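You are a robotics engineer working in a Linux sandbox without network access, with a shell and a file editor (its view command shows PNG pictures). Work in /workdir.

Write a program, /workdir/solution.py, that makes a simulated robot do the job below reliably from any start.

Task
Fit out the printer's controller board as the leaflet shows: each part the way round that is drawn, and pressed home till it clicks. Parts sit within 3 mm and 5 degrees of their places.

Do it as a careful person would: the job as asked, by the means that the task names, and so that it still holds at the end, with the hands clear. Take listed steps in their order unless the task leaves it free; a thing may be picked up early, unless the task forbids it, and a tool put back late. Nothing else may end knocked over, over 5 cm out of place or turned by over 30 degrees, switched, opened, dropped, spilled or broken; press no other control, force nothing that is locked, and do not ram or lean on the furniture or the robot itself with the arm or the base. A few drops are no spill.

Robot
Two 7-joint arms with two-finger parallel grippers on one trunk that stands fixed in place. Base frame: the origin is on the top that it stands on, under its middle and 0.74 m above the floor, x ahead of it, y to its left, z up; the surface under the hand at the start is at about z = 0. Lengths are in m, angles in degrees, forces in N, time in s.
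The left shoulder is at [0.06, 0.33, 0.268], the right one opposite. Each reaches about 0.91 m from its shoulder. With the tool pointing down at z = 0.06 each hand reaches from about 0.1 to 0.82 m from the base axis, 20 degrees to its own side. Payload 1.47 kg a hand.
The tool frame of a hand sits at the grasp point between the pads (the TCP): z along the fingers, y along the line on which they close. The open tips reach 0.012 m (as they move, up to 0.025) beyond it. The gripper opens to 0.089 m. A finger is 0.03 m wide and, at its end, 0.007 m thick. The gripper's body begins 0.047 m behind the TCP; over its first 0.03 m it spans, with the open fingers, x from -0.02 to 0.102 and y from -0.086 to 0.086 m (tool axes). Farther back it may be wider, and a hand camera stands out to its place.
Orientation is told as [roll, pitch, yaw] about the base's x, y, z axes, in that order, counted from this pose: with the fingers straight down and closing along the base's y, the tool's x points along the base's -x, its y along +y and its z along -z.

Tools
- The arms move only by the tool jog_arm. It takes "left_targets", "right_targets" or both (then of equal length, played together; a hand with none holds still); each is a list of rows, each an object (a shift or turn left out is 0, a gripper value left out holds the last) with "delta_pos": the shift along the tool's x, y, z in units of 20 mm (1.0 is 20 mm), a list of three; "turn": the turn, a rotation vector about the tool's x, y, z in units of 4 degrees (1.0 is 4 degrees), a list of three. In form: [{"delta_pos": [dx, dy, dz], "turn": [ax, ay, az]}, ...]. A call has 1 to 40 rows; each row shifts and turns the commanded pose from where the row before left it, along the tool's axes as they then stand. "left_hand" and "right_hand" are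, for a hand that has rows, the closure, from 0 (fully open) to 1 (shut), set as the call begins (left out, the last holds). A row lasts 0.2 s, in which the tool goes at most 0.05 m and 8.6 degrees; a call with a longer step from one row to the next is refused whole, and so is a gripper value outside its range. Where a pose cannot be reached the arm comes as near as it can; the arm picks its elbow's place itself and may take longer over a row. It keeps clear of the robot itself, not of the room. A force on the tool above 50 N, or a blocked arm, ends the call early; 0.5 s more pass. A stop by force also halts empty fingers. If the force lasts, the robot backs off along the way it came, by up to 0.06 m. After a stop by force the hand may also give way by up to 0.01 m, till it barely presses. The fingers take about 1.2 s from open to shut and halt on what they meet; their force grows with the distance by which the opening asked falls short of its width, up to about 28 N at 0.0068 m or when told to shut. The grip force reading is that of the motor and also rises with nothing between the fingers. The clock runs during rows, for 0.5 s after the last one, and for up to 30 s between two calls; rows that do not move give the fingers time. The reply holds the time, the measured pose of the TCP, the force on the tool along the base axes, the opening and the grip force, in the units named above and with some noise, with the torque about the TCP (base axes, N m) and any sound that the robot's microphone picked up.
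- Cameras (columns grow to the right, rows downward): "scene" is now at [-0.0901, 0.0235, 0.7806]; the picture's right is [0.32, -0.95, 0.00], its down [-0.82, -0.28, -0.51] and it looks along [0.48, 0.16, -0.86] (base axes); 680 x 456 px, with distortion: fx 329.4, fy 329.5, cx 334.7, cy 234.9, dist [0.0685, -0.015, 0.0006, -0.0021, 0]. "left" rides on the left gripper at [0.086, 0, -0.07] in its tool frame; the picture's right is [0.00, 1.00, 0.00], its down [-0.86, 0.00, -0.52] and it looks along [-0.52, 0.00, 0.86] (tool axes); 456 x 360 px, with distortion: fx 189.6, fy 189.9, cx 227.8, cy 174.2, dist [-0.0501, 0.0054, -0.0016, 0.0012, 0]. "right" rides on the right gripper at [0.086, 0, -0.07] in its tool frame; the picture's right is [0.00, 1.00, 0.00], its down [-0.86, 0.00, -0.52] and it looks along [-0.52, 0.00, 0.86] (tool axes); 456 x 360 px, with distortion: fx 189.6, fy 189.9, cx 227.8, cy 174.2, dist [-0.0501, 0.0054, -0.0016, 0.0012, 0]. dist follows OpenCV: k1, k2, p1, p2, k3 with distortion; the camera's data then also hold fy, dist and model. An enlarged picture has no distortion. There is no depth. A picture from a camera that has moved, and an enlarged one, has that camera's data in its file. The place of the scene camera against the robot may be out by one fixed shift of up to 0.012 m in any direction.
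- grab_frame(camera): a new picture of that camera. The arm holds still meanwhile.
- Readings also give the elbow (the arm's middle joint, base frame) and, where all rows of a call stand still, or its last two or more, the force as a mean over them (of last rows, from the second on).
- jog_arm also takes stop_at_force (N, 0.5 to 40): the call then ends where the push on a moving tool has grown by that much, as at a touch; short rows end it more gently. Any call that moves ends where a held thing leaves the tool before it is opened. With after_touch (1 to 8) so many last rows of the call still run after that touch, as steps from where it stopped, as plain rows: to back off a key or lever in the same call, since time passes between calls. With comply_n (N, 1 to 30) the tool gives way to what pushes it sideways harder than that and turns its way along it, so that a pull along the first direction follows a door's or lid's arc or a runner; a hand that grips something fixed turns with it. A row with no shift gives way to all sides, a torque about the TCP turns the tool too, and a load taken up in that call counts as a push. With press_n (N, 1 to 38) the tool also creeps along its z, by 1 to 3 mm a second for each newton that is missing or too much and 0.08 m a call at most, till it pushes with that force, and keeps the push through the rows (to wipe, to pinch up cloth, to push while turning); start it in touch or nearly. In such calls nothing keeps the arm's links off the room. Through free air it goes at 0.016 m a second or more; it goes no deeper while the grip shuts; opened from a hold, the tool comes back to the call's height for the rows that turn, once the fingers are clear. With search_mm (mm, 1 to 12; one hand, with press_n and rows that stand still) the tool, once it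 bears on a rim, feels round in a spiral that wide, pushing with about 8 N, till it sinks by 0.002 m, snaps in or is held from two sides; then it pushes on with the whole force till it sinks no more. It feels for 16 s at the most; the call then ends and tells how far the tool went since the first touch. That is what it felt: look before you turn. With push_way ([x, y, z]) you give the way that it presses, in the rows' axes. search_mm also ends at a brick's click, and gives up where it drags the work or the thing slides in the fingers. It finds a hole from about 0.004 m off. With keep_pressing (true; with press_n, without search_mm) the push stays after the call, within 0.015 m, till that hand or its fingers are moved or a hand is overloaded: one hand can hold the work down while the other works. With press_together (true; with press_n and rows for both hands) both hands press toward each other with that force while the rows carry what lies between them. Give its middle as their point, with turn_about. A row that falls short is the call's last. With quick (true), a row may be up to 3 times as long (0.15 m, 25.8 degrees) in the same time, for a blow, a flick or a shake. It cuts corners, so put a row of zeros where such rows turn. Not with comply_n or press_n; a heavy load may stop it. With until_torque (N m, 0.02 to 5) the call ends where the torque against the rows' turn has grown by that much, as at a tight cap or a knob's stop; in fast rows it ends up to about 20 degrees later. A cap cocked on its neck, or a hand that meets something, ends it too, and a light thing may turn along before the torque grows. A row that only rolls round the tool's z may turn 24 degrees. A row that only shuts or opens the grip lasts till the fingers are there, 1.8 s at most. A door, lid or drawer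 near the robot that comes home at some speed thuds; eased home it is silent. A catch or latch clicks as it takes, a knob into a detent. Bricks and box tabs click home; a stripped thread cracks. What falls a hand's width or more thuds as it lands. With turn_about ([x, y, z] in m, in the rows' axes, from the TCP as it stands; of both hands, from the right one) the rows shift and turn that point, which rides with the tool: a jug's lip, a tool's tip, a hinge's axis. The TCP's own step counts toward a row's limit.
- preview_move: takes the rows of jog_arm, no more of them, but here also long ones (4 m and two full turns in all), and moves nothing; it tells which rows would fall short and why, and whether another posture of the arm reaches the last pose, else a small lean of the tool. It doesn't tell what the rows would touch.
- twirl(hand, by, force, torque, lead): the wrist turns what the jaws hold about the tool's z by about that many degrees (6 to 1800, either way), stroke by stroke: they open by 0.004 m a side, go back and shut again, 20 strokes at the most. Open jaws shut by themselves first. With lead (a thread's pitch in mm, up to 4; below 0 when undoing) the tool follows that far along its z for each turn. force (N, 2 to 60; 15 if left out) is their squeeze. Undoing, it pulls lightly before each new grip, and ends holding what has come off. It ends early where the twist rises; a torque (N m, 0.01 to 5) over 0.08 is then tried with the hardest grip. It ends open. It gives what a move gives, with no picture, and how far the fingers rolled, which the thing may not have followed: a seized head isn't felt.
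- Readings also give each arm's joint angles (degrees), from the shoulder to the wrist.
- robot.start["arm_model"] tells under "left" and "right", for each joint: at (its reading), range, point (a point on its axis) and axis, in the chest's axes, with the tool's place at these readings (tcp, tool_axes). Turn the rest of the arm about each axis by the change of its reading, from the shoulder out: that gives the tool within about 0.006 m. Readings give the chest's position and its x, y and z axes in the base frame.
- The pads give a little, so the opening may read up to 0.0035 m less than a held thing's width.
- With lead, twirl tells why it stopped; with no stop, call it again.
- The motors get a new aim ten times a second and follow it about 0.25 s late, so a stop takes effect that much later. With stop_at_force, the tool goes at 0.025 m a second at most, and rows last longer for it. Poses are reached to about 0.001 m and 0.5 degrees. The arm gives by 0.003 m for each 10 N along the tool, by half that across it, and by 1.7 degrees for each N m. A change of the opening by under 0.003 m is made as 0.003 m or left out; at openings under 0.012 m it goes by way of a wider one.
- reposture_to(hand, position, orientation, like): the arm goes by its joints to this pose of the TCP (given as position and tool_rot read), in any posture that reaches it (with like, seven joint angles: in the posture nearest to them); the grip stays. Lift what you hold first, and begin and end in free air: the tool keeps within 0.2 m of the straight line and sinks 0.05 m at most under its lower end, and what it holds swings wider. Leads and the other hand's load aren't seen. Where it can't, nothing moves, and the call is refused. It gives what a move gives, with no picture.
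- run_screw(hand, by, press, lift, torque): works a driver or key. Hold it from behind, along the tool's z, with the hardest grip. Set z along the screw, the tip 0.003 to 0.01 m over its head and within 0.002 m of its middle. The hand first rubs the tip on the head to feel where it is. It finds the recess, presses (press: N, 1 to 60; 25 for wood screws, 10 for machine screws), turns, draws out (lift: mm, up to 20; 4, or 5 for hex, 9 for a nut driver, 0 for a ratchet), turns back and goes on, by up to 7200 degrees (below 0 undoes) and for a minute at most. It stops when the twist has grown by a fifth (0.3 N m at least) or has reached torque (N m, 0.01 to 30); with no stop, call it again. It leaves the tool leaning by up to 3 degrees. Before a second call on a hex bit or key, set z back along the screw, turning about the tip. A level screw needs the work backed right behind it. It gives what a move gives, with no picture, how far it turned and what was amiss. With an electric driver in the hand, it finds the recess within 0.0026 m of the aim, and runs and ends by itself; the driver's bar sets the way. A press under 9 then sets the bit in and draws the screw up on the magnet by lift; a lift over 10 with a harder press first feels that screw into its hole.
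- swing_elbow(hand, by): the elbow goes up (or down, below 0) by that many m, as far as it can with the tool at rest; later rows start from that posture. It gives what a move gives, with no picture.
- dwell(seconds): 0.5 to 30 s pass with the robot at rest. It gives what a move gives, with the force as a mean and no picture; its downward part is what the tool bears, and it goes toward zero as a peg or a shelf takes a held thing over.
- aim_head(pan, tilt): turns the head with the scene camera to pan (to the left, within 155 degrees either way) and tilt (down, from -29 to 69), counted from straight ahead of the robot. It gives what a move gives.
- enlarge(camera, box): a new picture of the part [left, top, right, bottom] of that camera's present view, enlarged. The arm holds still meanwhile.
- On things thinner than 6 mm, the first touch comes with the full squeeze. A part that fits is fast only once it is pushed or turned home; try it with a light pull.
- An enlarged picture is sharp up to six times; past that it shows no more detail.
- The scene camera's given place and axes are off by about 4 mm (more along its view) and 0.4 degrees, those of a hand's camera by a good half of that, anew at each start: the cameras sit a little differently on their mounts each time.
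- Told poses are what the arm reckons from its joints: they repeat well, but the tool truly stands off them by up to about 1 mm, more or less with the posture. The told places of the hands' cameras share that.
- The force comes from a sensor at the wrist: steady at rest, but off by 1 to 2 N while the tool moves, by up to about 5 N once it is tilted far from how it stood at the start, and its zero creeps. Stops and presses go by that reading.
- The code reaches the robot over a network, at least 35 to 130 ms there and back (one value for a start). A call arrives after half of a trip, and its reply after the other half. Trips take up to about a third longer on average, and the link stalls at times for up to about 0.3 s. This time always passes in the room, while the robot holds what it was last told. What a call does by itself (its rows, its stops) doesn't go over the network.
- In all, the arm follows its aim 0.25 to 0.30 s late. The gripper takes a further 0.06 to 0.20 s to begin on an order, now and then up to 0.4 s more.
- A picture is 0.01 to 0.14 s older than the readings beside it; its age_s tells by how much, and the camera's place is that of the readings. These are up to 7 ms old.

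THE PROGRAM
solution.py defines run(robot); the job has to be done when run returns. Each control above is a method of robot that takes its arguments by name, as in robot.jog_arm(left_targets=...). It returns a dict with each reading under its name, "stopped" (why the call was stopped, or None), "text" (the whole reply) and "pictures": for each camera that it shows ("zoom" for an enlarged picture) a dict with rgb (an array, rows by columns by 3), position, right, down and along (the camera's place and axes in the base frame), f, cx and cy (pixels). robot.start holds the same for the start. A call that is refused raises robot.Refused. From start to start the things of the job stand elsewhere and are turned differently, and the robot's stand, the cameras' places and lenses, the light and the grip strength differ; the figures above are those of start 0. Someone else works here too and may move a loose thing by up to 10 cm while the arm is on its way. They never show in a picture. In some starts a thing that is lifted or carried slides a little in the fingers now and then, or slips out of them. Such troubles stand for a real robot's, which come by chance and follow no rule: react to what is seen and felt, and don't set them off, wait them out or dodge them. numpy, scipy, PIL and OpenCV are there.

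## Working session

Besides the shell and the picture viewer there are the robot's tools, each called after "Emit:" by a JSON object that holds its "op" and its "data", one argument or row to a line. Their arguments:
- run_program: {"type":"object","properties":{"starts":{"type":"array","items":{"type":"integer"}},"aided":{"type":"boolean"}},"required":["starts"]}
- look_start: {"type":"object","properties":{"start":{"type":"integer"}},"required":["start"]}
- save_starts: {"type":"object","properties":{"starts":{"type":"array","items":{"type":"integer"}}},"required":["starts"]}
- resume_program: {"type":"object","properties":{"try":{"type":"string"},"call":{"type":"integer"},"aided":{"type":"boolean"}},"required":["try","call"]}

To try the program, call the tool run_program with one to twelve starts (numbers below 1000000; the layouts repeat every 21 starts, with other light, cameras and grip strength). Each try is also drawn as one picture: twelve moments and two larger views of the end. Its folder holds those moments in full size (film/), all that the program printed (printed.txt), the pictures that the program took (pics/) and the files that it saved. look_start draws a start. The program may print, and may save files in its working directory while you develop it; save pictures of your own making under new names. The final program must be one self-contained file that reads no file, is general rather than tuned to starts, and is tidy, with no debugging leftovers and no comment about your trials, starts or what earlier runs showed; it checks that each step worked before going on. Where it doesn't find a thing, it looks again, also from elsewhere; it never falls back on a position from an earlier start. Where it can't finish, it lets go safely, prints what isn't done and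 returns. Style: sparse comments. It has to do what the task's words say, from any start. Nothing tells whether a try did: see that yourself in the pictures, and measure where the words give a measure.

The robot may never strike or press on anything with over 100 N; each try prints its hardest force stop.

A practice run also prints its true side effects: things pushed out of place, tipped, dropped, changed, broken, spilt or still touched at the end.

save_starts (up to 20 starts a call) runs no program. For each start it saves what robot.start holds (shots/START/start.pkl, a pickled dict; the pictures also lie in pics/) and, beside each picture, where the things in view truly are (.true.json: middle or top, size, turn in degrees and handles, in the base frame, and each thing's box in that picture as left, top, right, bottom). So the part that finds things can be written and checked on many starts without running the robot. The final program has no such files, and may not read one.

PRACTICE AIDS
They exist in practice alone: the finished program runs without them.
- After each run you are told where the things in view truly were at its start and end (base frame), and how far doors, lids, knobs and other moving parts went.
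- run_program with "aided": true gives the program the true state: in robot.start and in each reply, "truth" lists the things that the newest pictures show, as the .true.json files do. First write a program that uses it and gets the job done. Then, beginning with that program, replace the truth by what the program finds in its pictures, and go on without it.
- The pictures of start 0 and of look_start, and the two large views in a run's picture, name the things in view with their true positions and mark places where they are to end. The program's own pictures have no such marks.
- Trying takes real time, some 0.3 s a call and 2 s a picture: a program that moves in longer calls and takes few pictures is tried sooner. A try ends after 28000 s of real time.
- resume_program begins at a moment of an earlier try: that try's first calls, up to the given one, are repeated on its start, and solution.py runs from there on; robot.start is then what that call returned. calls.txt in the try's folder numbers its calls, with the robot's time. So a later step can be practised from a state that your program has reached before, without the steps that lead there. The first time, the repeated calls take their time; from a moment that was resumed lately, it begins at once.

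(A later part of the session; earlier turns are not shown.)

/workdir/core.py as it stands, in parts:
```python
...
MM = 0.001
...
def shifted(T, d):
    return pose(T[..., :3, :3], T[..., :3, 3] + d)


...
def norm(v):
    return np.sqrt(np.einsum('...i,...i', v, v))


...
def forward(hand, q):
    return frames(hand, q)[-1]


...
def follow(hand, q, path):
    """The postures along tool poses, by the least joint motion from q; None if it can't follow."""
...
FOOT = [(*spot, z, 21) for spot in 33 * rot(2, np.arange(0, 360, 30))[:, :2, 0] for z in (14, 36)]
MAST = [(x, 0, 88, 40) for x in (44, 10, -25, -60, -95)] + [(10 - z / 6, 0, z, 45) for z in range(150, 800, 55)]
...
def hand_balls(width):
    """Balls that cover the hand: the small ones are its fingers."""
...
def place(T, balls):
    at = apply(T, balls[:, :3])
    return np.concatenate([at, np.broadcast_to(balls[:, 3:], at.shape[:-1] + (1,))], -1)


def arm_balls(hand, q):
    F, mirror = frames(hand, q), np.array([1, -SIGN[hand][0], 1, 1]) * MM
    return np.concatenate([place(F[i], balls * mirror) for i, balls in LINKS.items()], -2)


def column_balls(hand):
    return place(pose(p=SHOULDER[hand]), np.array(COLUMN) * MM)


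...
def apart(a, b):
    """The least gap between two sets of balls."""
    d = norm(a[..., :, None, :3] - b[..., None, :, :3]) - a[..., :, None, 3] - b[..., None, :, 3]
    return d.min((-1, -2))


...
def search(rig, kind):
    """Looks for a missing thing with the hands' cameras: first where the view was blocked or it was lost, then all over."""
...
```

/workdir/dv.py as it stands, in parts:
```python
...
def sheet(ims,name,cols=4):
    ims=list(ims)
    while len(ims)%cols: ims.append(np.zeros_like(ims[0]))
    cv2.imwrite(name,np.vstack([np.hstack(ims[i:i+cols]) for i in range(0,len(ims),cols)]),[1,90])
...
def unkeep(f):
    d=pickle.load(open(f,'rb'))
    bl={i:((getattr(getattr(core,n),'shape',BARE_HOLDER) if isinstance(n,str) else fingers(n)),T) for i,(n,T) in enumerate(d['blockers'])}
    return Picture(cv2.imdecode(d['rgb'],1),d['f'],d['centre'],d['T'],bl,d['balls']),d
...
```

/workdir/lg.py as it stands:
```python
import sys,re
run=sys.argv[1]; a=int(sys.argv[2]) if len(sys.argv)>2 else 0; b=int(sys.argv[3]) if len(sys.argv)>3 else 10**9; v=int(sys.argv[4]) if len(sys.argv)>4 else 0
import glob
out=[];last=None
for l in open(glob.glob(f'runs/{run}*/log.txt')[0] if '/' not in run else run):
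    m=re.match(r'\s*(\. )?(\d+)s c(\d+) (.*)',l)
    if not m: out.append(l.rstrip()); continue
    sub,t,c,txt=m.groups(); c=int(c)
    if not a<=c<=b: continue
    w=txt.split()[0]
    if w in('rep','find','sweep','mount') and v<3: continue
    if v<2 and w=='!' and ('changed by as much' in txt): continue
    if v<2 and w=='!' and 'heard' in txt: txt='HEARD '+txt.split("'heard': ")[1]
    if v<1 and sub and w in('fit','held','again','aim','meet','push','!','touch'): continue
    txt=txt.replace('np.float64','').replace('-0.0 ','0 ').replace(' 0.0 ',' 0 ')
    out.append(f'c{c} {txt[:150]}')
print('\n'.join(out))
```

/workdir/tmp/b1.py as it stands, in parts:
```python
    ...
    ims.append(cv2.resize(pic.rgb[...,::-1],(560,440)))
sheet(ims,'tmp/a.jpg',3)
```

```bash
cd /workdir && for f in runs/02[234]*/log.txt; do grep -n "slipped" $f | while IFS=: read n rest; do echo "--- $f"; sed -n "1,${n}p" $f | grep -E " (shut|rep|way|lay) " | tail -3 | cut -c1-150; sed -n "$((n-1)),\$p" $f | grep -E "TROUBLE|find |search|FITTED| way |heard|again" | head -9 | cut -c1-150; done; done | sed -E 's/^ *(\. )?[0-9]+s //' | head -170
```

```text
--- runs/023_start0/log.txt
c539 way relay [115.8 64.9 7.4] right open 35.01 23.01 tilt 0.00
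c540 rep r [77.1 -3.1 3.5 137.4 0.3 45.7 34.8] off 0.54 [127.0 76.3 132.7]
c545 shut right relay 22.80 for 23.01 F [28.4] [-2.0 -0.7 0.3] [0.2 -0.2 -0.2 -0.1 -0.0 0.1]
c548 ! reposture_to stopped (right hand): the held thing left the tool; the commanded pose is now the measured one {'heard': 'thud'}
c548 TROUBLE the relay slipped out of the fingers
c548 search relay [243.1 101.0 0.0] 36
c556 find relay 1.52 [276.1 110.7 7.6] 1 False
c556 way relay [276.1 110.7 7.6] right open 35.00 23.00 tilt 0.00
c558 again relay [1.61] 1.00 [-0.5 0.3 0.4 -0.6 -0.0 0.0]
c565 ! reposture_to stopped (right hand): the held thing left the tool; the commanded pose is now the measured one {'heard': 'thud'}
c565 TROUBLE the relay slipped out of the fingers
c566 search relay [357.9 109.2 0.0] 36
--- runs/023_start0/log.txt
c556 way relay [276.1 110.7 7.6] right open 35.00 23.00 tilt 0.00
c557 rep r [67.3 10.0 -1.6 121.3 0.4 48.7 76.4] off 2.77 [260.4 113.7 132.7]
c562 shut right relay 22.80 for 23.00 F [27.8] [-2.0 -0.7 0.1] [-0.4 0.1 0.2 0.1 -0.0 -0.2]
c565 ! reposture_to stopped (right hand): the held thing left the tool; the commanded pose is now the measured one {'heard': 'thud'}
c565 TROUBLE the relay slipped out of the fingers
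c566 search relay [357.9 109.2 0.0] 36
c574 find relay 1.77 [304.3 109.5 7.2] 1 False
c574 way relay [304.3 109.5 7.2] right open 35.01 23.01 tilt 0.00
c576 again relay [1.54] 1.00 [0.1 -0.2 -0.2 -0.0 0.0 0.0]
c597 again board [1.08] 0.58 [-0.1 -0.0 -0.5 -0.0 -0.0 0.1]
c627 TROUBLE the relay does not click home
c629 way relay [263.4 455.9 64.0] left open 35.00 23.00 tilt 0.28
--- runs/023_start10/log.txt
c406 rep r [37.8 10.0 -0.2 64.4 -0.9 104.6 56.4] off 7.61 [451.9 -33.0 468.9]
c407 rep r [52.1 31.7 1.2 89.4 -0.7 58.9 19.9] off 1.22 [425.6 155.6 132.8]
c412 shut right narrow terminal 16.40 for 16.14 F [27.7] [0.0 0.3 0.2] [-0.1 -0.1 -0.5 -0.0 -0.0 -0.1]
c415 ! reposture_to stopped (right hand): the held thing left the tool; the commanded pose is now the measured one {'heard': 'thud'}
c415 TROUBLE the narrow terminal slipped out of the fingers
c416 search narrow terminal [421.7 145.1 0.0] 36
c424 find narrow terminal 1.57 [350.1 151.0 6.8] 1 False
c424 way narrow terminal [350.1 151.0 6.8] right open 28.14 16.14 tilt 0.00
c427 again narrow terminal [1.57] 1.00 [-0.5 -1.4 -2.2 -0.0 -1.0 0.0]
c448 again board [1.52] 0.75 [0.9 -0.5 -0.1 -0.0 0.1 0.1]
c468 ! jog_arm None {'heard': 'snap'}
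c471 FITTED narrow terminal [('narrow terminal', [0.409, 0.352, 0.054], 41.0, 0)] [408.2 352.3 54.1] -139.08
--- runs/023_start17/log.txt
c206 rep l [14.8 5.1 -2.9 72.1 1.7 101.8 76.7] off 0.67 [523.4 223.1 461.6]
c207 rep l [10.6 22.5 -6.0 103.7 2.9 53.9 80.9] off 0.33 [616.2 279.1 132.8]
c212 shut left driver 20.50 for 20.40 F [27.9] [0.1 0.0 0.3] [0.2 -0.1 0.1 -0.2 -0.0 -0.2]
c215 TROUBLE the driver slipped out of the fingers
c216 search driver [506.1 159.0 0.0] 36
c224 find driver 1.45 [564.3 178.5 7.5] 1 False
c224 way driver [564.3 178.5 7.5] left open 35.02 23.02 tilt 15.00
c226 again driver [1.84] 1.00 [0.1 0.7 0.9 2.0 -0.0 0.1]
c239 way driver [309.8 -129.9 8.0] left open 32.41 20.41 tilt 0.00
c241 again driver [1.63] 1.00 [0.3 -0.1 0.9 0.2 0.0 0.0]
c263 again board [1.39] 0.72 [0.2 -0.3 -0.4 -0.0 0.0 0.3]
c271 ! jog_arm None {'heard': 'snap'}
--- runs/023_start18/log.txt
c119 way driver [340.1 5.0 7.4] left open 25.00 13.00 tilt 0.15
c120 rep l [37.4 -1.4 11.5 134.1 0.4 47.1 -131.5] off 6.35 [339.9 8.8 139.9]
c125 shut left driver 12.80 for 13.00 F [28.3] [-0.2 -0.1 0.7] [-0.7 -0.2 0.0 0.2 -0.1 0.1]
c126 TROUBLE the driver slipped out of the fingers
c127 search driver [335.9 5.3 0.0] 36
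c135 find driver 1.32 [337.9 2.5 11.5] 1 False
c135 find driver 0.56 [277.6 -80.0 11.5] 0 False
c135 way driver [337.9 2.5 11.5] left open 25.90 13.90 tilt 0.09
c137 again driver [1.35] 1.00 [-0.2 -0.4 0.1 -0.0 -0.0 -0.2]
c146 again board [1.85] 0.82 [-0.1 -0.7 0.2 -0.0 0.0 0.1]
c165 ! jog_arm None {'heard': 'snap'}
c168 FITTED driver [('motor driver', [0.323, 0.304, 0.056], 126.0, 0)] [323.3 304.0 56.4] 126.80
--- runs/023_start18/log.txt
c523 rep l [-45.7 -47.5 29.8 163.3 24.4 61.7 0.2] off 1.99 [302.2 399.8 157.2]
c552 rep l [-29.4 -42.6 13.9 163.8 10.6 58.2 11.8] off 0.16 [302.6 400.0 157.3]
c580 lay radio [323.5 -218.5 0.0]
c581 ! reposture_to stopped (left hand): the held thing left the tool; the commanded pose is now the measured one {'heard': 'thud'}
c581 TROUBLE the radio slipped out of the fingers
c583 search radio [259.9 -28.1 0.0] 36
c594 find radio 0.58 [103.1 -32.6 7.6] 1 False
c594 way radio [103.1 -32.6 7.6] left open 29.90 17.90 tilt 15.00
c600 again radio [-0.18, -0.01] 0.96 [16.8 8.3 15.2 178.7 21.3 0.0]
c600 TROUBLE the radio is not where it was
c604 search radio [103.1 -32.6 0.0] 36
c612 find radio 0.45 [98.3 -42.1 7.6] 1 False
--- runs/023_start2/log.txt
c256 rep r [20.0 -12.0 0.0 40.0 0.0 150.0 82.4] off 1.80 [217.3 -272.8 660.3]
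c257 rep l [36.2 6.9 3.1 123.8 -0.5 49.3 75.2] off 0.80 [426.8 30.6 141.2]
c262 shut left radio 15.00 for 14.60 F [27.9] [-0.4 -0.2 -0.6] [0.2 -0.3 -0.5 -0.2 -0.0 -0.1]
c265 TROUBLE the radio slipped out of the fingers
c266 search radio [542.3 124.2 0.0] 36
c274 find radio 0.96 [606.5 229.7 7.6] 1 False
c274 way radio [606.5 229.7 7.6] left open 29.90 17.90 tilt 0.00
c276 again radio [1.67] 1.00 [-0.2 0.2 0.1 0.0 -0.0 1.0]
c289 way radio [339.6 154.8 7.7] right open 29.70 17.70 tilt 0.00
c294 again radio [2.0] 1.00 [-0.4 2.0 0.9 -0.0 -0.0 -0.4]
c317 again board [1.05] 0.52 [-1.5 -0.1 -0.6 0.0 -0.0 -0.0]
c349 TROUBLE the radio does not click home
--- runs/023_start3/log.txt
c118 rep l [4.0 -2.7 -4.6 83.0 0.9 98.8 -56.9] off 0.92 [503.0 331.0 451.8]
c119 rep l [-10.9 6.6 -9.8 125.9 1.5 47.6 6.6] off 6.05 [497.1 493.5 132.8]
c124 shut left driver 20.00 for 20.40 F [27.9] [-0.1 -0.1 0.3] [0.2 0.2 -0.5 0.1 -0.2 -0.2]
c125 TROUBLE the driver slipped out of the fingers
c125 search driver [483.2 486.0 0.0] 36
c133 find driver 1.37 [377.8 457.3 11.5] 1 False
c133 find driver 0.53 [568.6 373.5 11.5] 0 False
c133 way driver [592.7 544.8 7.4] left open 32.40 20.40 tilt 0.00
c135 again driver [0.92, 1.04] 1.00 [0.2 -1.5 0.4 -2.7 -0.0 0.1]
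c159 again board [1.71] 0.80 [0.8 0.8 -0.0 -0.0 0.0 0.1]
c167 ! jog_arm None {'heard': 'snap'}
c171 FITTED driver [('motor driver', [0.366, 0.245, 0.056], -134.0, 0)] [365.1 244.6 56.0] -133.78
--- runs/023_start7/log.txt
c69 way driver [337.0 396.5 7.6] left open 32.40 20.40 tilt 0.00
c70 rep l [-11.9 -26.3 -3.7 158.8 -2.2 47.5 37.0] off 0.22 [347.5 409.4 132.7]
c75 shut left driver 19.90 for 20.40 F [28.3] [0.3 -0.1 0.1] [0.5 -0.3 0.5 0.1 0.1 0.0]
c76 TROUBLE the driver slipped out of the fingers
c77 search driver [337.4 399.2 0.0] 36
c85 find driver 1.25 [345.1 428.8 7.5] 1 False
c85 find driver 0.33 [505.8 238.3 11.5] 0 False
c85 way driver [574.7 369.8 7.5] left open 32.40 20.40 tilt 0.00
c87 again driver [1.76, 1.82] 1.00 [0.2 0.1 2.4 0.4 -0.0 -0.0]
c110 again board [1.83] 0.81 [0.7 -2.3 -1.4 -0.0 0.1 -0.0]
c128 ! jog_arm None {'heard': 'snap'}
c131 FITTED driver [('motor driver', [0.41, 0.236, 0.056], -136.0, 0)] [409.3 236.8 55.5] -135.56
--- runs/023_start7/log.txt
c297 rep r [68.0 26.8 -4.7 93.1 2.2 60.0 108.3] off 0.13 [318.6 201.9 156.8]
c327 rep r [69.8 25.9 -7.9 94.8 6.6 58.5 105.2] off 1.30 [319.0 199.7 156.8]
c357 rep r [69.5 26.3 -7.6 94.1 6.4 59.3 105.1] off 2.14 [319.3 199.9 157.1]
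c386 ! jog_arm stopped in row 4 (right hand): the held thing left the tool; the commanded pose is now the measured one {'heard': 'thud'}
c386 search radio [315.9 203.7 0.0] 36
c394 search radio [315.9 283.7 0.0] 8
c405 search radio [395.9 203.7 0.0] 4
c413 search radio [395.9 283.7 0.0] 1
c421 search radio [275.9 83.7 0.0] 0
c446 search radio [400.0 500.0 0.0] 278
c455 search radio [200.0 -140.0 0.0] 208
c464 search radio [760.0 300.0 0.0] 146
```

```bash
cd /workdir && python st.py 023 | cut -c1-260 | head -60; cat st2.py; python st2.py 023 radio relay fuse | cut -c1-250 | head -70
```

```text
## driver
0:c51 r rim0.4 L1.3 P1.7 23N>0.4* ok | 0:c102 r rim0.1 L1.4 P1.5 23N>0.1* ok | 0:c158 r rim-0.9 L1.4 P1.1 23N>-0.2* ok | 0:c224 l rim2.0 L1.4 ok | 0:c282 l rim0.0 L1.4 P1.5 23N>0.0* ok | 1:c51 r rim0.8 L1.2 ok | 1:c88 l rim0.8 L1.5 P1.8 23N>0.3* ok | 1:c151 l 
## radio
0:c323 l rim1.6 L4.9 L5.9 L4.9 P5.0 36N>-1.2* ok | 1:c310 l rim-0.9 L5.3 L5.3 L5.3 !in | 1:c350 l rim-1.9 L5.0 L5.3 L4.9 P4.8 30N>-0.7* ok | 10:c313 r rim0.2 L5.2 L5.2 L5.3 !in | 10:c342 r rim0.2 L4.8 L4.7 P5.2 41N>-1.4* ok | 15:c295 l rim-0.2 L5.2 L6.1 L6.2 !
## card
0:c378 r rim2.9 L0.8* ok | 1:c400 l rim1.0 L4.1 ok | 10:c391 l rim0.9 L4.1 ok | 16:c442 l rim0.9 L4.4 ok | 17:c333 l rim0.9 L4.2 P3.2 23N>-1.4* ok | 5:c352 l rim1.4 L4.1 ok
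## narrow terminal
0:c413 l rim1.4 L1.2 P0.9 30N>-0.5* ok | 0:c463 l rim0.0 L1.2 P1.2 23N>-0.5* ok | 1:c440 r rim0.6 L1.2 ok | 1:c479 l rim0.4 L0.0* ok | 10:c452 l rim1.6 L1.3 P1.0 30N>-0.3* ok | 10:c498 l rim0.3 L1.3 P0.7 30N>-0.8* ok | 16:c484 l rim0.4 L1.2 P1.1 23N>-0.4* ok |
## wide terminal
0:c519 r rim0.4 L1.4 P0.8 36N>-0.8* ok | 1:c535 l rim0.0 L1.4 P1.2 36N>-0.4* ok | 10:c565 l rim0.0 L1.2 P0.9 30N>-0.5* ok | 16:c609 l rim0.8 L1.3 P1.0 36N>-0.4* ok | 17:c495 r rim0.4 L1.1 ok | 5:c705 r rim0.9 L1.1 P1.1 30N>-0.3* ok
## relay
0:c601 l rim0.2 L5.4 L5.9 L5.3 P-2.8 !home | 1:c583 r rim0.6 L5.5 L5.8 L5.1 P5.6 51N>4.7 P4.8 51N>4.7 !home | 10:c613 l rim0.3 L5.6 L4.8 P6.7 !home | 16:c675 r rim-1.0 L6.5 L6.0 L5.6 P8.0 !home | 16:c737 r rim-1.3 L7.6 L7.6 L7.4 !in | 16:c777 r rim-0.6 L5.2 P7
## fuse
16:c897 r rim-0.1 L3.5 P2.8 23N>-1.0* ok | 16:c1037 l rim-0.4 L3.8 P3.1 23N>-0.2* ok | 17:c596 r rim0.9 L4.3 P4.7 23N>-0.3* ok | 17:c666 l rim0.6 L4.9 L5.0 L3.0 ok | 5:c812 r rim-0.1 L5.1 L5.2 L4.2 ok | 5:c885 r rim0.3 L5.2 L5.0 L5.3 P7.4 !reach | 5:c1007 r ri
## pillar
16:c1071 l rim-0.3 L1.0 ok | 16:c1097 l rim-0.2 L1.5 ok | 17:c707 r rim0.1 L0.3 ok | 17:c738 r rim-0.4 L0.3 ok
import sys,glob,re
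for f in sorted(glob.glob(f'runs/{sys.argv[1]}_*/log.txt')):
    s=f.split('start')[1].split('/')[0]; cur=None
    for l in open(f):
        m=re.match(r'\s*(\. )?(\d+)s c(\d+) (.*)',l)
        if not m: continue
        c,t=m.group(3),m.group(4)
        m=re.match(r'proud (\D+?) (-?[\d.]+) (\w+)',t)
        if m and any(a in m.group(1) for a in sys.argv[2:]): cur=f'{s}:c{c} {m.group(1)} P{m.group(2)}:'; P=float(m.group(2)); continue
        if cur is None: continue
        m=re.match(r'push (\d+) \[(.*)\] (\S+) (\d)',t)
        if m: F=list(map(float,m.group(2).split())); cur+=f' {F[2]:.0f}N({F[0]:.0f},{F[1]:.0f}) {P+float(m.group(3)):.1f}'+'*'*int(m.group(4))
        elif t.startswith(('pressed','TROUBLE')): print(cur); cur=None
0:c348 radio P4.97: 12N(-1,1) 4.2 18N(3,0) 3.5 24N(2,2) 2.2 25N(8,3) -1.2*
0:c626 relay P-2.84:
1:c375 radio P4.80: 15N(-1,1) 3.9 23N(-1,-0) 3.7 2N(-1,1) -0.7*
1:c608 relay P5.62: 13N(3,1) 4.7 22N(1,1) 4.5 30N(-2,-1) 4.5 36N(0,-1) 4.4 41N(-1,-0) 4.4 46N(-0,-0) 4.4 47N(-1,0) 4.3 2N(-1,0) 4.7
1:c621 relay P4.82: 14N(2,1) 4.6 22N(-1,-0) 4.5 32N(-1,-1) 4.5 36N(-1,-1) 4.4 42N(-1,-2) 4.4 44N(1,1) 4.4 49N(-0,-0) 4.3 2N(-1,0) 4.7
10:c361 radio P5.20: 14N(0,1) 4.8 23N(-1,1) 3.7 28N(-0,3) 2.1 36N(-1,-0) 2.0 35N(1,5) -1.4*
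10:c633 relay P6.65:
15:c359 radio P12.40:
16:c417 radio P4.50: 13N(1,-2) 4.1 23N(-2,1) 4.0 18N(4,-1) 0.0*
16:c700 relay P8.04:
16:c790 relay P7.23:
16:c852 relay P4.72: 15N(-0,-1) 4.4 18N(-0,1) 0.3*
16:c911 fuse P2.79: 15N(0,-0) 2.2 19N(0,1) -1.0*
16:c1050 fuse P3.14: 12N(-0,-0) 2.8 12N(1,-2) -0.2*
17:c306 radio P2.96: 14N(0,1) 2.4 19N(0,2) -0.8*
17:c560 relay P4.48: 12N(1,1) 3.9 19N(2,1) 3.3 23N(3,-1) -0.6*
17:c609 fuse P4.66: 13N(-0,1) 3.0 17N(1,1) -0.3*
2:c348 radio P8.53:
5:c324 radio P3.41: 15N(1,0) 3.0 22N(0,-0) 2.1 24N(1,4) -1.1*
5:c773 relay P5.66: 14N(0,2) 5.4 20N(1,2) 3.7 24N(1,3) -0.1*
5:c910 fuse P7.38:
5:c1020 fuse P6.54:
9:c430 radio P4.20: 13N(0,1) 3.6 23N(0,1) 3.4 30N(1,0) 3.2 35N(-1,-0) 3.1 42N(1,1) 2.9 45N(-0,1) 2.6 47N(-0,-1) 2.5 4N(-1,2) 3.1
9:c442 radio P3.70: 13N(1,-0) 3.5 22N(-1,-1) 3.2 30N(1,-1) 3.2 35N(-1,-0) 3.1 41N(1,0) 2.7 43N(-1,-1) 2.7 4N(0,1) 3.5
```

```bash
cd /workdir && cat x9.py; for f in runs/024_*/log.txt; do echo "-- $f"; grep -E " (wig|try|exp|rim|lowered|in|proud|pressed|FITTED|TROUBLE|X)" $f | sed -E 's/^ *(\. )?[0-9]+s //' | cut -c1-130 | head -24; done | head -120
```

```text
WHO = {(0.27, 0.36): RELAY, (0.53, 0.07): RELAY, (0.41, 0.3): RELAY, (0.34, 0.28): FUSE, (0.56, 0.09): RADIO, (0.37, 0.24): RADIO, (0.17, -0.13): RADIO,
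       (0.34, 0.35): RADIO, (0.28, 0.25): FUSE, (0.26, 0.17): FUSE, (0.4, 0.28): RELAY, (0.35, 0.2): FUSE}
_lower = lower


class Done(Exception):
    pass


def lower(arm, by, zero):
    rig, thing = arm.rig, arm.load
    kind = thing.kind
    seat = min((rig.board.T @ s @ kind.alike[i] for s in kind.seats for i in range(kind.turns)), key=lambda T: gap(T, thing.T) + angle(T, thing.T) / 100)
    rim = shifted(seat, kind.travel * Z)
    tz = arm.reading('torque')

    def state():
        R = rim[:3, :3].T
        return np.r_[diff(rim, thing.T), R @ (arm.force - zero), R @ (arm.reading('torque') - tz) * 1000]

    def h():
        return (thing.T - rim)[2, 3] * 1000

    moves = dict(x=pose(p=0.0016 * X), y=pose(p=0.0016 * Y), yaw=pose(rot(2, 2)), rx=pose(rot(0, 2.5)), ry=pose(rot(1, 2.5)))
    names = ['x', 'yaw', 'ry', 'y', 'rx', 'search']
    for trial in range(7):
        arm.feel(shifted(arm.aim, -0.006 * Z), 0.0008, 6)
        arm.bear(7, zero); arm.bear(7, zero)
        note('X trial', trial, 'hang', state())
        h0 = h()
        for name in names[trial % 6:] + names[:trial % 6]:
            if h0 < -2.2: break
            if name == 'search':
                r = rig.call('jog_arm', **{f'{arm.hand}_targets': [{}] * 2}, press_n=10, search_mm=1.5)
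                arm.aim = arm.T
                note('X search', state(), str(r['stopped'])[:150], r['text'][:200].replace('\n', ' '))
            else:
                base, foot = arm.aim, shifted(rim, -0.001 * Z)
                for M in (moves[name], inv(moves[name]), np.eye(4)):
                    arm.jog(between(arm.aim, foot @ M @ inv(foot) @ base, [1 / 3, 2 / 3, 1]), still=2)
                    note('X', name, state())
            arm.bear(7, zero)
            note('X after', name, 'sunk', h0 - h(), state())
            if h() < h0 - 0.9 or rig.clicks: break
        if rig.clicks: note('X click'); break
        arm.relax()
        arm.go(shifted(arm.T, 0.009 * Z), step=0.004, tolerance=3)
        pic = arm.look(apply(rim, 0.01 * Z), kind.shape.radius + 0.018)
        keep('seat ' + kind.name, pic, T0=rig.board.T, tool=arm.T, held=thing.own, seat=inv(rig.board.T) @ seat)
        before, b0 = thing.T, rig.board.T
        sharpen([pic], thing, doubt((1, 0.5, 0.05), (1, 2, 1), arm.T[:3, :3]))
        pic.blockers[thing] = thing.shape, thing.T
        sharpen([pic], rig.board, doubt((1, 1, 0), (0, 0, 0.15)))
        rim = rig.board.T @ inv(b0) @ rim
        seat = rig.board.T @ inv(b0) @ seat
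        note('X slid', diff(before, thing.T), 'board', diff(b0, rig.board.T))
        arm.go(shifted(rim, 0.002 * Z) @ inv(thing.own))
    raise Done()


def run(robot):
    import traceback
    rig = Rig(robot)
    c = np.array([x for x in robot.start['truth'] if 'board' in x['name']][0]['centre'][:2])
    kind = WHO[min(WHO, key=lambda k: norm(c - k))]
    try:
        get_ready(rig)
        fill(rig, kind, kind.seats[0])
    except Done:
        pass
    except Exception:
        note('CRASH', traceback.format_exc())
    note('END real', int(time.time() - _D['t0']))
-- runs/024_start0/log.txt
c48 ! jog_arm stopped in row 9 (left hand): the force on the tool changed by as much as was asked; the commanded pose now li {}
c48 rim relay left 0.45
c51 ! jog_arm stopped in row 9 (left hand): the force on the tool changed by as much as was asked; the commanded pose now li {}
c53 X trial 0 hang [-0.1 1.1 -0.8 0.1 0.0 -0.3 0.9 0.6 6.0 77.6 -66.2 -0.0]
c54 X x [0.1 1.0 -0.9 0.2 0.4 -0.3 -4.0 1.7 5.0 155.8 176.5 -10.0]
c55 X x [-0.1 0.9 -0.9 0.1 -0.3 -0.3 5.4 1.6 5.4 100.7 -147.8 -0.0]
c56 X x [-0.1 1.0 -0.9 -0.0 -0.1 -0.3 2.9 0.5 6.2 51.4 -51.6 -0.0]
c57 X after x sunk 0.20 [0.0 1.0 -1.0 0.1 0.1 -0.3 -0.5 1.2 5.9 65.2 55.2 0.0]
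c58 X yaw [-0.1 0.7 -1.0 0.3 0.1 1.8 -1.4 0.7 5.6 89.6 98.9 -10.0]
c59 X yaw [0.2 0.3 -0.8 -0.1 0.2 -2.3 -1.2 -0.1 6.9 -44.5 105.0 0.0]
c60 X yaw [0.1 0.1 -0.9 0.2 0.1 -0.3 -1.1 0.7 5.7 88.5 76.6 -10.0]
c61 X after yaw sunk 0.10 [0.1 0.1 -0.9 0.2 0.1 -0.3 -1.1 0.7 5.7 74.9 72.7 -10.0]
c62 X ry [-0.1 0.1 -1.1 0.1 2.5 -0.3 -0.3 -1.0 7.0 28.2 30.1 0.0]
c63 X ry [-0.2 0.1 -1.2 0.1 -2.3 -0.1 2.0 -0.7 6.9 22.3 -1.0 0.0]
c64 X ry [-0.2 0.4 -1.3 -0.0 0.0 -0.2 -0.3 -1.0 7.1 4.9 8.7 10.0]
c65 X after ry sunk 0.50 [-0.2 0.3 -1.3 0.1 -0.1 -0.2 1.6 0.0 6.3 65.0 -47.7 -0.0]
c66 X y [-0.2 0.4 -1.3 -0.1 -0.1 -0.2 0.9 -1.5 7.2 -6.9 -53.4 -0.0]
c67 X y [-0.2 -0.2 -1.1 0.6 0.0 -0.2 1.0 4.4 4.4 209.8 -14.0 0.0]
c68 X y [-0.1 -0.2 -1.1 0.1 -0.1 -0.2 1.6 -0.2 8.6 -34.1 -61.1 -0.0]
c69 X after y sunk 0.30 [-0.1 -0.2 -1.1 0.2 0.1 -0.2 -0.7 1.1 5.6 100.1 35.7 0.0]
c70 X rx [0.0 -0.3 -0.9 2.4 0.3 -0.3 -0.1 0.4 6.5 15.6 48.5 -10.0]
c71 X rx [-0.3 -1.5 -1.8 -2.6 0.1 -0.4 1.3 0.3 5.2 15.4 -54.4 10.0]
c72 X rx [0.0 -1.3 -1.9 -0.2 -0.1 -0.5 0.2 -1.6 5.6 -51.6 -51.4 -0.0]
c73 X after rx sunk 1.10 [0.0 -1.3 -1.9 0.1 0.1 -0.5 -1.2 1.0 6.2 35.9 2.8 10.0]
-- runs/024_start1/log.txt
c51 ! jog_arm stopped in row 9 (left hand): the force on the tool changed by as much as was asked; the commanded pose now li {}
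c51 rim relay left 1.04
c54 ! jog_arm stopped in row 9 (left hand): the force on the tool changed by as much as was asked; the commanded pose now li {}
c56 X trial 0 hang [0.3 -0.5 -1.5 0.1 -0.2 -0.2 -0.1 0.4 7.1 -22.1 -17.7 -0.0]
c57 X x [0.3 -0.5 -1.5 0.1 0.0 -0.2 -1.6 -0.1 6.3 -80.6 89.4 -0.1]
c58 X x [0.3 -0.7 -1.4 0.1 -0.3 -0.1 0.9 0.8 7.8 18.8 -102.7 10.0]
c59 X x [0.4 -0.6 -1.4 0.1 -0.2 -0.2 -0.2 0.3 7.2 -2.2 -19.9 0.0]
c60 X after x sunk -0.10 [0.4 -0.6 -1.4 0.1 -0.2 -0.2 -0.1 0.5 7.4 -30.9 -6.6 -0.0]
c61 X yaw [0.4 -0.5 -1.4 0.2 -0.1 1.9 -1.0 -0.6 5.6 -44.2 55.2 -10.0]
c62 X yaw [0.4 -0.5 -1.5 -0.0 0.0 -1.9 -0.8 0.2 5.4 -37.6 24.3 10.0]
c63 X yaw [0.4 -0.4 -1.5 -0.1 -0.3 -0.3 -1.1 -0.2 6.0 -34.2 54.1 -20.0]
c64 X after yaw sunk -0.01 [0.4 -0.4 -1.5 -0.1 -0.3 -0.3 -0.6 0.4 7.7 -9.9 1.1 -10.0]
c65 X ry [0.2 -0.3 -1.7 0.2 2.1 -0.2 0.2 -0.6 6.9 -30.9 -6.6 -0.0]
c66 X ry [0.3 -0.1 -1.8 0.1 -2.7 -0.1 -0.4 -1.7 4.7 -79.5 99.4 -0.1]
c67 X ry [0.2 -0.2 -1.9 0.0 -0.5 -0.1 0.4 0.2 5.7 -27.6 23.2 -10.0]
c68 X after ry sunk 0.39 [0.2 -0.1 -1.8 -0.2 -0.4 -0.1 -0.6 -1.2 6.3 -56.3 36.4 -10.0]
c69 X y [0.1 -0.1 -1.8 -0.3 -0.3 0.0 -1.2 -2.9 5.2 -143.6 66.2 -10.1]
c70 X y [0.2 -0.1 -1.9 0.2 -0.5 -0.1 0.5 2.0 7.7 75.1 42.0 10.0]
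c71 X y [0.3 -0.2 -1.9 0.0 -0.5 -0.1 0.1 0.6 7.1 32.0 16.6 -10.0]
c72 X after y sunk 0.39 [0.2 -0.1 -1.8 -0.2 -0.4 -0.1 -0.5 -1.4 6.3 -21.0 82.8 -10.0]
c73 X rx [0.3 0.0 -1.8 2.2 -0.1 0.0 -0.4 -1.7 6.4 -89.5 100.5 -0.1]
c74 X rx [0.0 -0.1 -2.1 -2.2 -0.0 0.1 0.7 0.8 9.0 -44.2 -35.3 -0.0]
c75 X rx [0.1 -0.2 -2.1 -0.3 -0.2 0.0 -0.7 -0.4 6.5 -101.6 81.7 -10.1]
c76 X after rx sunk 0.59 [0.1 -0.2 -2.1 -0.3 -0.2 0.0 -0.7 -0.6 6.4 -81.7 79.5 -10.1]
-- runs/024_start10/log.txt
c49 ! jog_arm stopped in row 4 (left hand): the force on the tool changed by as much as was asked; the commanded pose now li {}
c49 TROUBLE the relay does not land on the rim of its seat
c60 TROUBLE the relay does not land on the rim of its seat
c68 TROUBLE the relay does not land on the rim of its seat
c94 ! jog_arm stopped in row 13 (left hand): the force on the tool changed by as much as was asked; the commanded pose now l {}
c94 rim relay left -1.87
c97 ! jog_arm stopped in row 9 (left hand): the force on the tool changed by as much as was asked; the commanded pose now li {}
c99 X trial 0 hang [-0.1 -1.4 -1.0 -0.3 -0.2 0.1 1.7 0.9 6.0 34.3 -82.6 0.0]
c100 X x [0.0 -1.2 -1.0 -0.3 -0.0 0.0 -1.3 -0.1 6.7 -38.8 46.8 -10.0]
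c101 X x [-0.0 -1.3 -1.1 -0.4 -0.5 0.2 4.3 0.4 4.7 4.7 -162.7 0.0]
c102 X x [-0.1 -1.2 -1.1 -0.3 -0.3 0.1 2.6 1.2 5.8 36.4 -110.8 -10.0]
c103 X after x sunk 0.10 [-0.0 -1.2 -1.1 -0.4 -0.2 0.1 0.9 -1.0 5.6 -27.2 -16.2 -10.0]
c104 X yaw [-0.0 -1.2 -1.2 -0.5 -0.4 2.0 -0.2 -0.8 5.8 -42.3 -3.1 0.0]
c105 X yaw [-0.0 -0.8 -1.2 -0.3 -0.0 -1.7 0.7 -1.2 5.3 -61.9 -25.7 10.0]
c106 X yaw [-0.0 -0.8 -1.3 -0.2 -0.2 0.0 0.2 -0.7 5.6 -76.0 -26.8 -10.0]
c107 X after yaw sunk 0.30 [-0.1 -0.8 -1.3 -0.2 -0.1 0.0 -0.5 -0.1 8.1 -58.5 24.1 -10.0]
c108 X ry [-0.1 -0.6 -1.3 -0.2 2.6 0.0 -0.6 0.9 8.9 -5.1 70.5 -0.0]
c109 X ry [-0.3 -0.7 -1.4 -0.1 -2.6 0.1 0.4 2.2 9.3 33.7 23.7 -10.0]
c110 X ry [-0.1 -0.8 -1.5 -0.2 -0.3 0.0 2.0 1.2 5.9 -3.9 -142.1 -10.0]
c111 X after ry sunk 0.50 [-0.1 -0.9 -1.5 -0.3 -0.1 0.0 -0.2 0.3 8.3 -49.9 3.5 -10.0]
c112 X y [-0.1 -0.7 -1.6 -0.5 -0.0 -0.1 -2.0 -2.2 8.0 -156.8 109.2 -0.0]
c113 X y [-0.2 -0.8 -1.5 0.2 -0.1 0.1 0.6 4.8 10.5 161.3 -73.4 10.0]
c114 X y [-0.1 -0.8 -1.5 -0.3 -0.0 0.0 -0.4 0.3 8.5 4.5 35.8 -10.0]
c115 X after y sunk 0.50 [-0.1 -0.8 -1.5 -0.3 -0.1 0.0 -0.4 0.2 8.6 26.2 30.3 -0.0]
-- runs/024_start16/log.txt
c27 TROUBLE a pose is out of reach
c37 ! jog_arm stopped in row 7 (left hand): the force on the tool changed by as much as was asked; the commanded pose now li {}
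c45 TROUBLE the arm took another posture
c66 ! jog_arm stopped in row 11 (right hand): the force on the tool changed by as much as was asked; the commanded pose now  {}
c66 rim fuse right 0.43
c69 ! jog_arm stopped in row 9 (right hand): the force on the tool changed by as much as was asked; the commanded pose now l {}
c71 X trial 0 hang [-0.2 -0.5 -1.3 -0.2 -0.0 0.1 0.3 1.0 7.6 81.9 -26.4 -0.0]
c72 X x [0.1 -0.5 -1.3 -0.2 0.3 0.1 -2.4 0.4 6.4 68.4 75.7 -0.0]
c73 X x [-0.4 -0.5 -1.8 -0.1 -0.2 0.2 2.5 1.3 8.5 117.4 -124.6 0.0]
c74 X x [-0.5 -0.5 -1.8 -0.2 -0.0 0.1 -0.2 0.9 6.4 64.0 -2.3 -0.0]
c75 X after x sunk 0.50 [-0.4 -0.5 -1.8 -0.3 -0.0 0.2 -0.1 -0.4 7.2 8.0 6.0 10.0]
c76 X yaw [-0.3 -0.4 -1.8 -0.2 -0.1 2.0 0.4 -0.7 7.3 16.3 61.9 -0.0]
c77 X yaw [-0.4 -0.4 -1.9 -0.3 0.2 -1.8 -0.1 -0.4 7.5 0.0 0.0 0.0]
c78 X yaw [-0.4 -0.5 -1.9 -0.2 -0.1 -0.0 -0.0 -0.5 7.5 16.1 11.9 -0.0]
c79 X after yaw sunk 0.60 [-0.4 -0.5 -1.9 -0.2 -0.1 -0.0 -0.2 -0.5 7.5 24.1 17.9 -0.0]
c80 X ry [-0.6 -0.6 -1.9 0.0 2.5 0.3 -1.4 -0.0 5.6 12.2 33.9 -0.0]
c81 X ry [0.1 -0.3 -1.9 -0.2 -2.5 0.0 0.0 -0.4 6.1 -8.0 -6.0 0.0]
c82 X ry [-0.0 -0.7 -1.9 -0.1 -0.2 0.3 1.4 0.2 6.9 35.8 -48.2 -10.0]
c83 X after ry sunk 0.60 [0.0 -0.6 -1.9 -0.1 0.1 0.3 -1.1 -0.3 7.0 42.2 43.8 -0.0]
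c84 X y [0.0 -0.6 -1.9 -0.3 0.1 0.4 -0.5 -2.4 6.9 -45.9 28.2 0.0]
c85 X y [0.0 -0.6 -1.9 0.2 -0.1 0.2 1.2 2.5 8.3 107.8 -44.5 -10.0]
c86 X y [-0.0 -0.7 -1.9 0.0 -0.1 0.2 0.8 1.0 7.9 67.9 -24.3 -10.0]
c87 X after y sunk 0.60 [0.0 -0.6 -1.9 -0.2 -0.0 0.3 -0.7 -1.0 5.9 4.1 28.0 -0.0]
c88 X rx [0.0 -0.6 -2.1 2.0 0.1 0.3 -0.6 -1.0 6.1 -3.9 22.0 -0.0]
-- runs/024_start17/log.txt
c28 ! jog_arm stopped in row 6 (left hand): the force on the tool changed by as much as was asked; the commanded pose now li {}
c54 ! jog_arm stopped in row 11 (right hand): the force on the tool changed by as much as was asked; the commanded pose now  {}
c54 rim fuse right -0.50
c57 ! jog_arm stopped in row 9 (right hand): the force on the tool changed by as much as was asked; the commanded pose now l {}
c59 X trial 0 hang [-0.2 0.2 -1.5 -0.2 -0.2 0.0 0.1 -0.2 6.3 -49.3 -8.5 10.0]
c60 X x [-0.2 0.2 -1.5 -0.0 0.1 -0.1 -2.5 0.6 5.8 -2.0 70.7 10.0]
c61 X x [-0.5 0.2 -1.7 -0.1 -0.5 0.0 2.1 0.3 8.1 11.7 -162.4 0.0]
c62 X x [-0.5 0.3 -1.7 -0.1 -0.1 -0.1 -0.6 0.4 6.3 -13.7 -14.5 10.0]
c63 X after x sunk 0.30 [-0.4 0.2 -1.8 -0.2 -0.3 0.0 0.5 -0.2 7.0 1.2 -42.4 10.0]
c64 X yaw [-0.5 0.2 -1.8 -0.1 -0.0 2.0 0.6 -0.1 7.0 -27.5 -29.1 10.0]
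c65 X yaw [-0.6 0.3 -1.8 -0.0 -0.0 -2.1 0.5 -0.5 6.8 -4.9 -78.0 0.0]
c66 X yaw [-0.7 -0.0 -2.0 -0.2 -0.0 -0.3 1.1 -0.2 6.8 21.0 7.7 10.0]
c67 X after yaw sunk 0.50 [-0.7 0.1 -2.0 -0.1 -0.0 0.1 -1.1 0.2 6.3 20.2 35.9 10.0]
c68 X ry [-0.4 0.3 -2.1 0.1 2.6 0.1 0.1 0.2 6.9 41.6 29.5 10.0]
c69 X ry [-0.2 0.2 -2.3 0.1 -2.3 0.1 -1.7 0.1 6.4 5.3 63.8 -0.0]
c70 X ry [0.1 0.2 -2.3 -0.0 -0.0 0.0 -0.3 0.1 6.6 6.5 21.4 -0.0]
c71 X after ry sunk 0.80 [0.1 0.2 -2.3 -0.0 -0.0 0.0 -0.3 0.3 6.5 -7.7 21.0 10.0]
c72 X y [0.1 0.2 -2.3 -0.2 0.1 0.1 -1.0 -1.4 6.1 -43.6 41.2 10.0]
c73 X y [0.1 0.2 -2.4 0.1 0.1 -0.1 -0.8 2.2 6.8 12.5 56.9 10.0]
```

```bash
cd /workdir && cat > tmp/r2.py <<'E'
from dv import *
import re
def arr(s): return np.array([float(x) for x in s.split()])
def last(run,c,h):
    q=None
    for l in open(f'runs/{run}/log.txt'):
        m=re.search(r'c(\d+) rep ([lr]) \[(.*?)\]',l)
        if m and int(m[1])<=c and m[2]==h: q=arr(m[3])
    return q
for run,c,h,dz in (('023_start16',920,'r',(-0.02,-0.03)),('023_start5',911,'r',(-0.04,-0.03,0)),('023_start9',351,'r',(-0.02,0)),('023_start17',623,'r',(-0.02,-0.01,0))):
    H={'l':'left','r':'right'}[h]; O='left' if h=='r' else 'right'
    q=last(run,c,h); qo=last(run,c,O[0]); print(run,c,q,qo,forward(H,q)[:3,3].round(3),forward(O,qo)[:3,3].round(3))
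    for d in dz:
        T=shifted(forward(H,q),d*Z); qq=follow(H,q,[T])[0]
        me=np.vstack([arm_balls(H,qq),place(T,hand_balls(0.03))]); 
        ob=arm_balls(O,qo); oh=place(forward(O,qo),hand_balls(0.03))
        D=norm(me[:,None,:3]-ob[None,:,:3])-me[:,None,3]-ob[None,:,3]
        print('  ',d,'links %.0f'%(apart(me,ob)*1e3),np.unravel_index(D.argmin(),D.shape),'hand %.0f'%(apart(me,oh)*1e3),'col %.0f'%(apart(me,column_balls(O))*1e3),'mast %.0f'%(apart(me,np.array(FOOT+MAST)*MM)*1e3))
E
python tmp/r2.py
```

```text
023_start16 920 [78.8 46.5 -0.7 65.1  0.5 68.4  8. ] [  20.   -12.     0.    40.     0.   150.  -118.4] [0.195 0.328 0.131] [0.217 0.273 0.66 ]
   -0.02 links 28 (np.int64(21), np.int64(0)) hand 205 col 12 mast 93
   -0.03 links 30 (np.int64(20), np.int64(0)) hand 212 col 12 mast 92
023_start5 911 [70.  24.7  4.5 95.5 -2.1 60.2 11.6] [ -70.   -12.     0.    40.     0.   150.  -113.5] [0.222 0.227 0.16 ] [0.117 0.487 0.66 ]
   -0.04 links 18 (np.int64(21), np.int64(1)) hand 324 col 66 mast 144
   -0.03 links 16 (np.int64(21), np.int64(1)) hand 317 col 67 mast 145
   0 links 14 (np.int64(21), np.int64(1)) hand 297 col 64 mast 147
023_start9 351 [ 67.6  19.7  16.4 115.8 -36.1  77.1 -32. ] [ 20.  -12.    0.   40.    0.  150.   75.3] [0.225 0.06  0.111] [0.217 0.273 0.66 ]
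   -0.02 links 17 (np.int64(18), np.int64(1)) hand 265 col 76 mast 79
   0 links 20 (np.int64(18), np.int64(1)) hand 252 col 85 mast 85
023_start17 623 [  60.4   33.3   14.    88.4    7.3   64.1 -112.1] [  20.   -12.     0.    40.     0.   150.  -113.6] [0.2   0.245 0.131] [0.217 0.273 0.66 ]
   -0.02 links 21 (np.int64(30), np.int64(1)) hand 233 col 25 mast 165
   -0.01 links 17 (np.int64(30), np.int64(1)) hand 227 col 26 mast 166
   0 links 13 (np.int64(30), np.int64(1)) hand 219 col 28 mast 167
```

```bash
cd /workdir && python lg.py 023_start1 600 900 3 | grep -E "TROUBLE|find|search|way|again" | cut -c1-120 | head -50; ls runs/023_start1 | grep -E "k0(6[2-9]|[78])" | tr '\n' ' '
```

```text
c631 TROUBLE the relay does not click home
c632 way relay [493.1 -11.4 65.5] right open 27.30 15.30 tilt 0.53
c634 again relay [0.5, 0.05] 1.00 [0.1 -4.0 -2.4 0 0 1.3]
c634 TROUBLE the relay is not where it was
c634 search relay [493.1 -11.4 0.0] 36
c642 search relay [493.1 68.6 0.0] 12
c650 search relay [373.1 -91.4 0.0] 6
c658 search relay [573.1 -11.4 0.0] 4
c666 search relay [373.1 -11.4 0.0] 2
c674 search relay [573.1 68.6 0.0] 0
c696 search relay [280.0 220.0 0.0] 317
c706 search relay [760.0 140.0 0.0] 226
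c714 search relay [240.0 -220.0 0.0] 159
c722 search relay [520.0 300.0 0.0] 110
c730 search relay [80.0 -100.0 0.0] 87
c738 search relay [560.0 -60.0 0.0] 65
c746 search relay [40.0 420.0 0.0] 44
c746 search relay [840.0 -180.0 0.0] 40
c759 TROUBLE no relay is to be seen
c762 search relay [40.0 -500.0 0.0] 26
c762 search relay [0.0 180.0 0.0] 21
c772 find relay 0.85 [-193.8 184.9 11.1] 1 False
c772 find relay 0.81 [-133.5 196.6 7.3] 0 False
c772 way relay [-193.8 184.9 11.1] left open 27.31 15.31 tilt 0.00
c780 again relay [0.25, 0.67] 1.00 [-27.3 -3.8 6.5 63.5 63.5 72.8]
c780 way relay [-205.8 178.1 7.3] left open 35.00 23.00 tilt 0.00
c783 again relay [0.45, 0.56] 1.00 [0 12.3 -3.6 34.6 0 -0.0]
c783 way relay [-212.4 175.3 7.4] left open 35.00 23.00 tilt 0.00
c786 again relay [0.45, 0.68] 1.00 [0.0 -17.4 18.6 -79.4 0 -0.0]
c786 way relay [-206.1 175.0 7.3] left open 35.01 23.01 tilt 0.00
c789 again relay [0.48, 0.49] 1.00 [-0.1 18.0 19.7 91.3 0 0.0]
c789 TROUBLE the relay is not where it was
c793 search relay [-206.1 175.0 0.0] 36
c793 search relay [-286.1 175.0 0.0] 30
c793 search relay [-126.1 175.0 0.0] 24
c803 find relay 0.94 [-202.4 183.8 11.2] 1 False
c803 find relay 0.75 [-136.8 194.9 7.3] 0 False
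c819 way relay [-202.4 183.8 11.2] left open 27.30 15.30 tilt 0.00
c823 again relay [0.54, 0.55] 1.00 [-3.7 0 -2.6 0 -4.4 0.0]
c825 TROUBLE the relay is not where it was
c826 way relay [-208.1 182.9 11.2] left open 27.31 15.31 tilt 0.00
c828 again relay [0.54, 0.54] 1.00 [-1.3 0.4 -0.4 0 0.4 -0.0]
c828 TROUBLE the relay is not where it was
c828 search relay [-208.1 182.9 0.0] 36
c836 find relay 0.89 [-134.8 192.1 11.2] 1 False
c836 find relay 0.72 [-207.3 186.8 7.3] 0 False
c836 TROUBLE no clear way to park
c836 way relay [-134.8 192.1 11.2] right open 27.30 15.30 tilt 0.00
c844 again relay [0.58, 0.58] 1.00 [1.4 0.7 -0.9 0 0.2 -0.0]
c846 TROUBLE the relay is not where it was
k0634_gone_relay.pkl k0642_search.pkl k0650_search.pkl k0658_search.pkl k0666_search.pkl k0674_search.pkl k0682_search.pkl k0696_overview.pkl k0706_search.pkl k0714_search.pkl k0722_search.pkl k0730_search.pkl k0738_search.pkl k0746_search.pkl k0759_search.pkl k0772_search.pkl k0789_gone_relay.pkl k0803_search.pkl k0819_overview.pkl k0825_pick_relay.pkl k0828_gone_relay.pkl k0836_search.pkl k0846_pick_relay.pkl 
```

```bash
cd /workdir && cat > tmp/b2.py <<'E'
from dv import *
import sys
ims=[]
for a in sys.argv[1:]:
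    r,c=a.split(':')
    for f in sorted(glob.glob(f'runs/{r}/k{int(c):04d}_*.pkl'))[:1]:
        pic,d=unkeep(f)
        im=cv2.resize(pic.rgb[...,::-1],(520,410)); cv2.putText(im,f[5:-4],(3,14),0,0.5,(0,255,255),1,cv2.LINE_AA); ims.append(im)
sheet(ims,'tmp/a.jpg',3)
E
grep -h -B1 "not where it was" runs/023_start{0,10,16,2,15,5}/log.txt | grep -E "again (relay|radio|fuse)" | sed -E 's/^ *(\. )?[0-9]+s //' | cut -c1-60 | head -20; ls runs/023_start*/k*gone_{relay,radio,fuse}.pkl | head -30 | tr '\n' ' '; python tmp/b2.py 023_start1:634 023_start1:642 023_start1:772 023_start1:828 023_start10:639 023_start0:631
```

```text
c632 again relay [-0.4, 0.07] 0.11 [-20.8 27.3 -41.2 70.1 -6
c844 again fuse [-1.01, -0.95] 1.00 [0.4 14.6 -6.8 -87.5 0.1
runs/023_start0/k0632_gone_relay.pkl runs/023_start1/k0634_gone_relay.pkl runs/023_start1/k0789_gone_relay.pkl runs/023_start1/k0828_gone_relay.pkl runs/023_start18/k0600_gone_radio.pkl runs/023_start5/k0844_gone_fuse.pkl 
```

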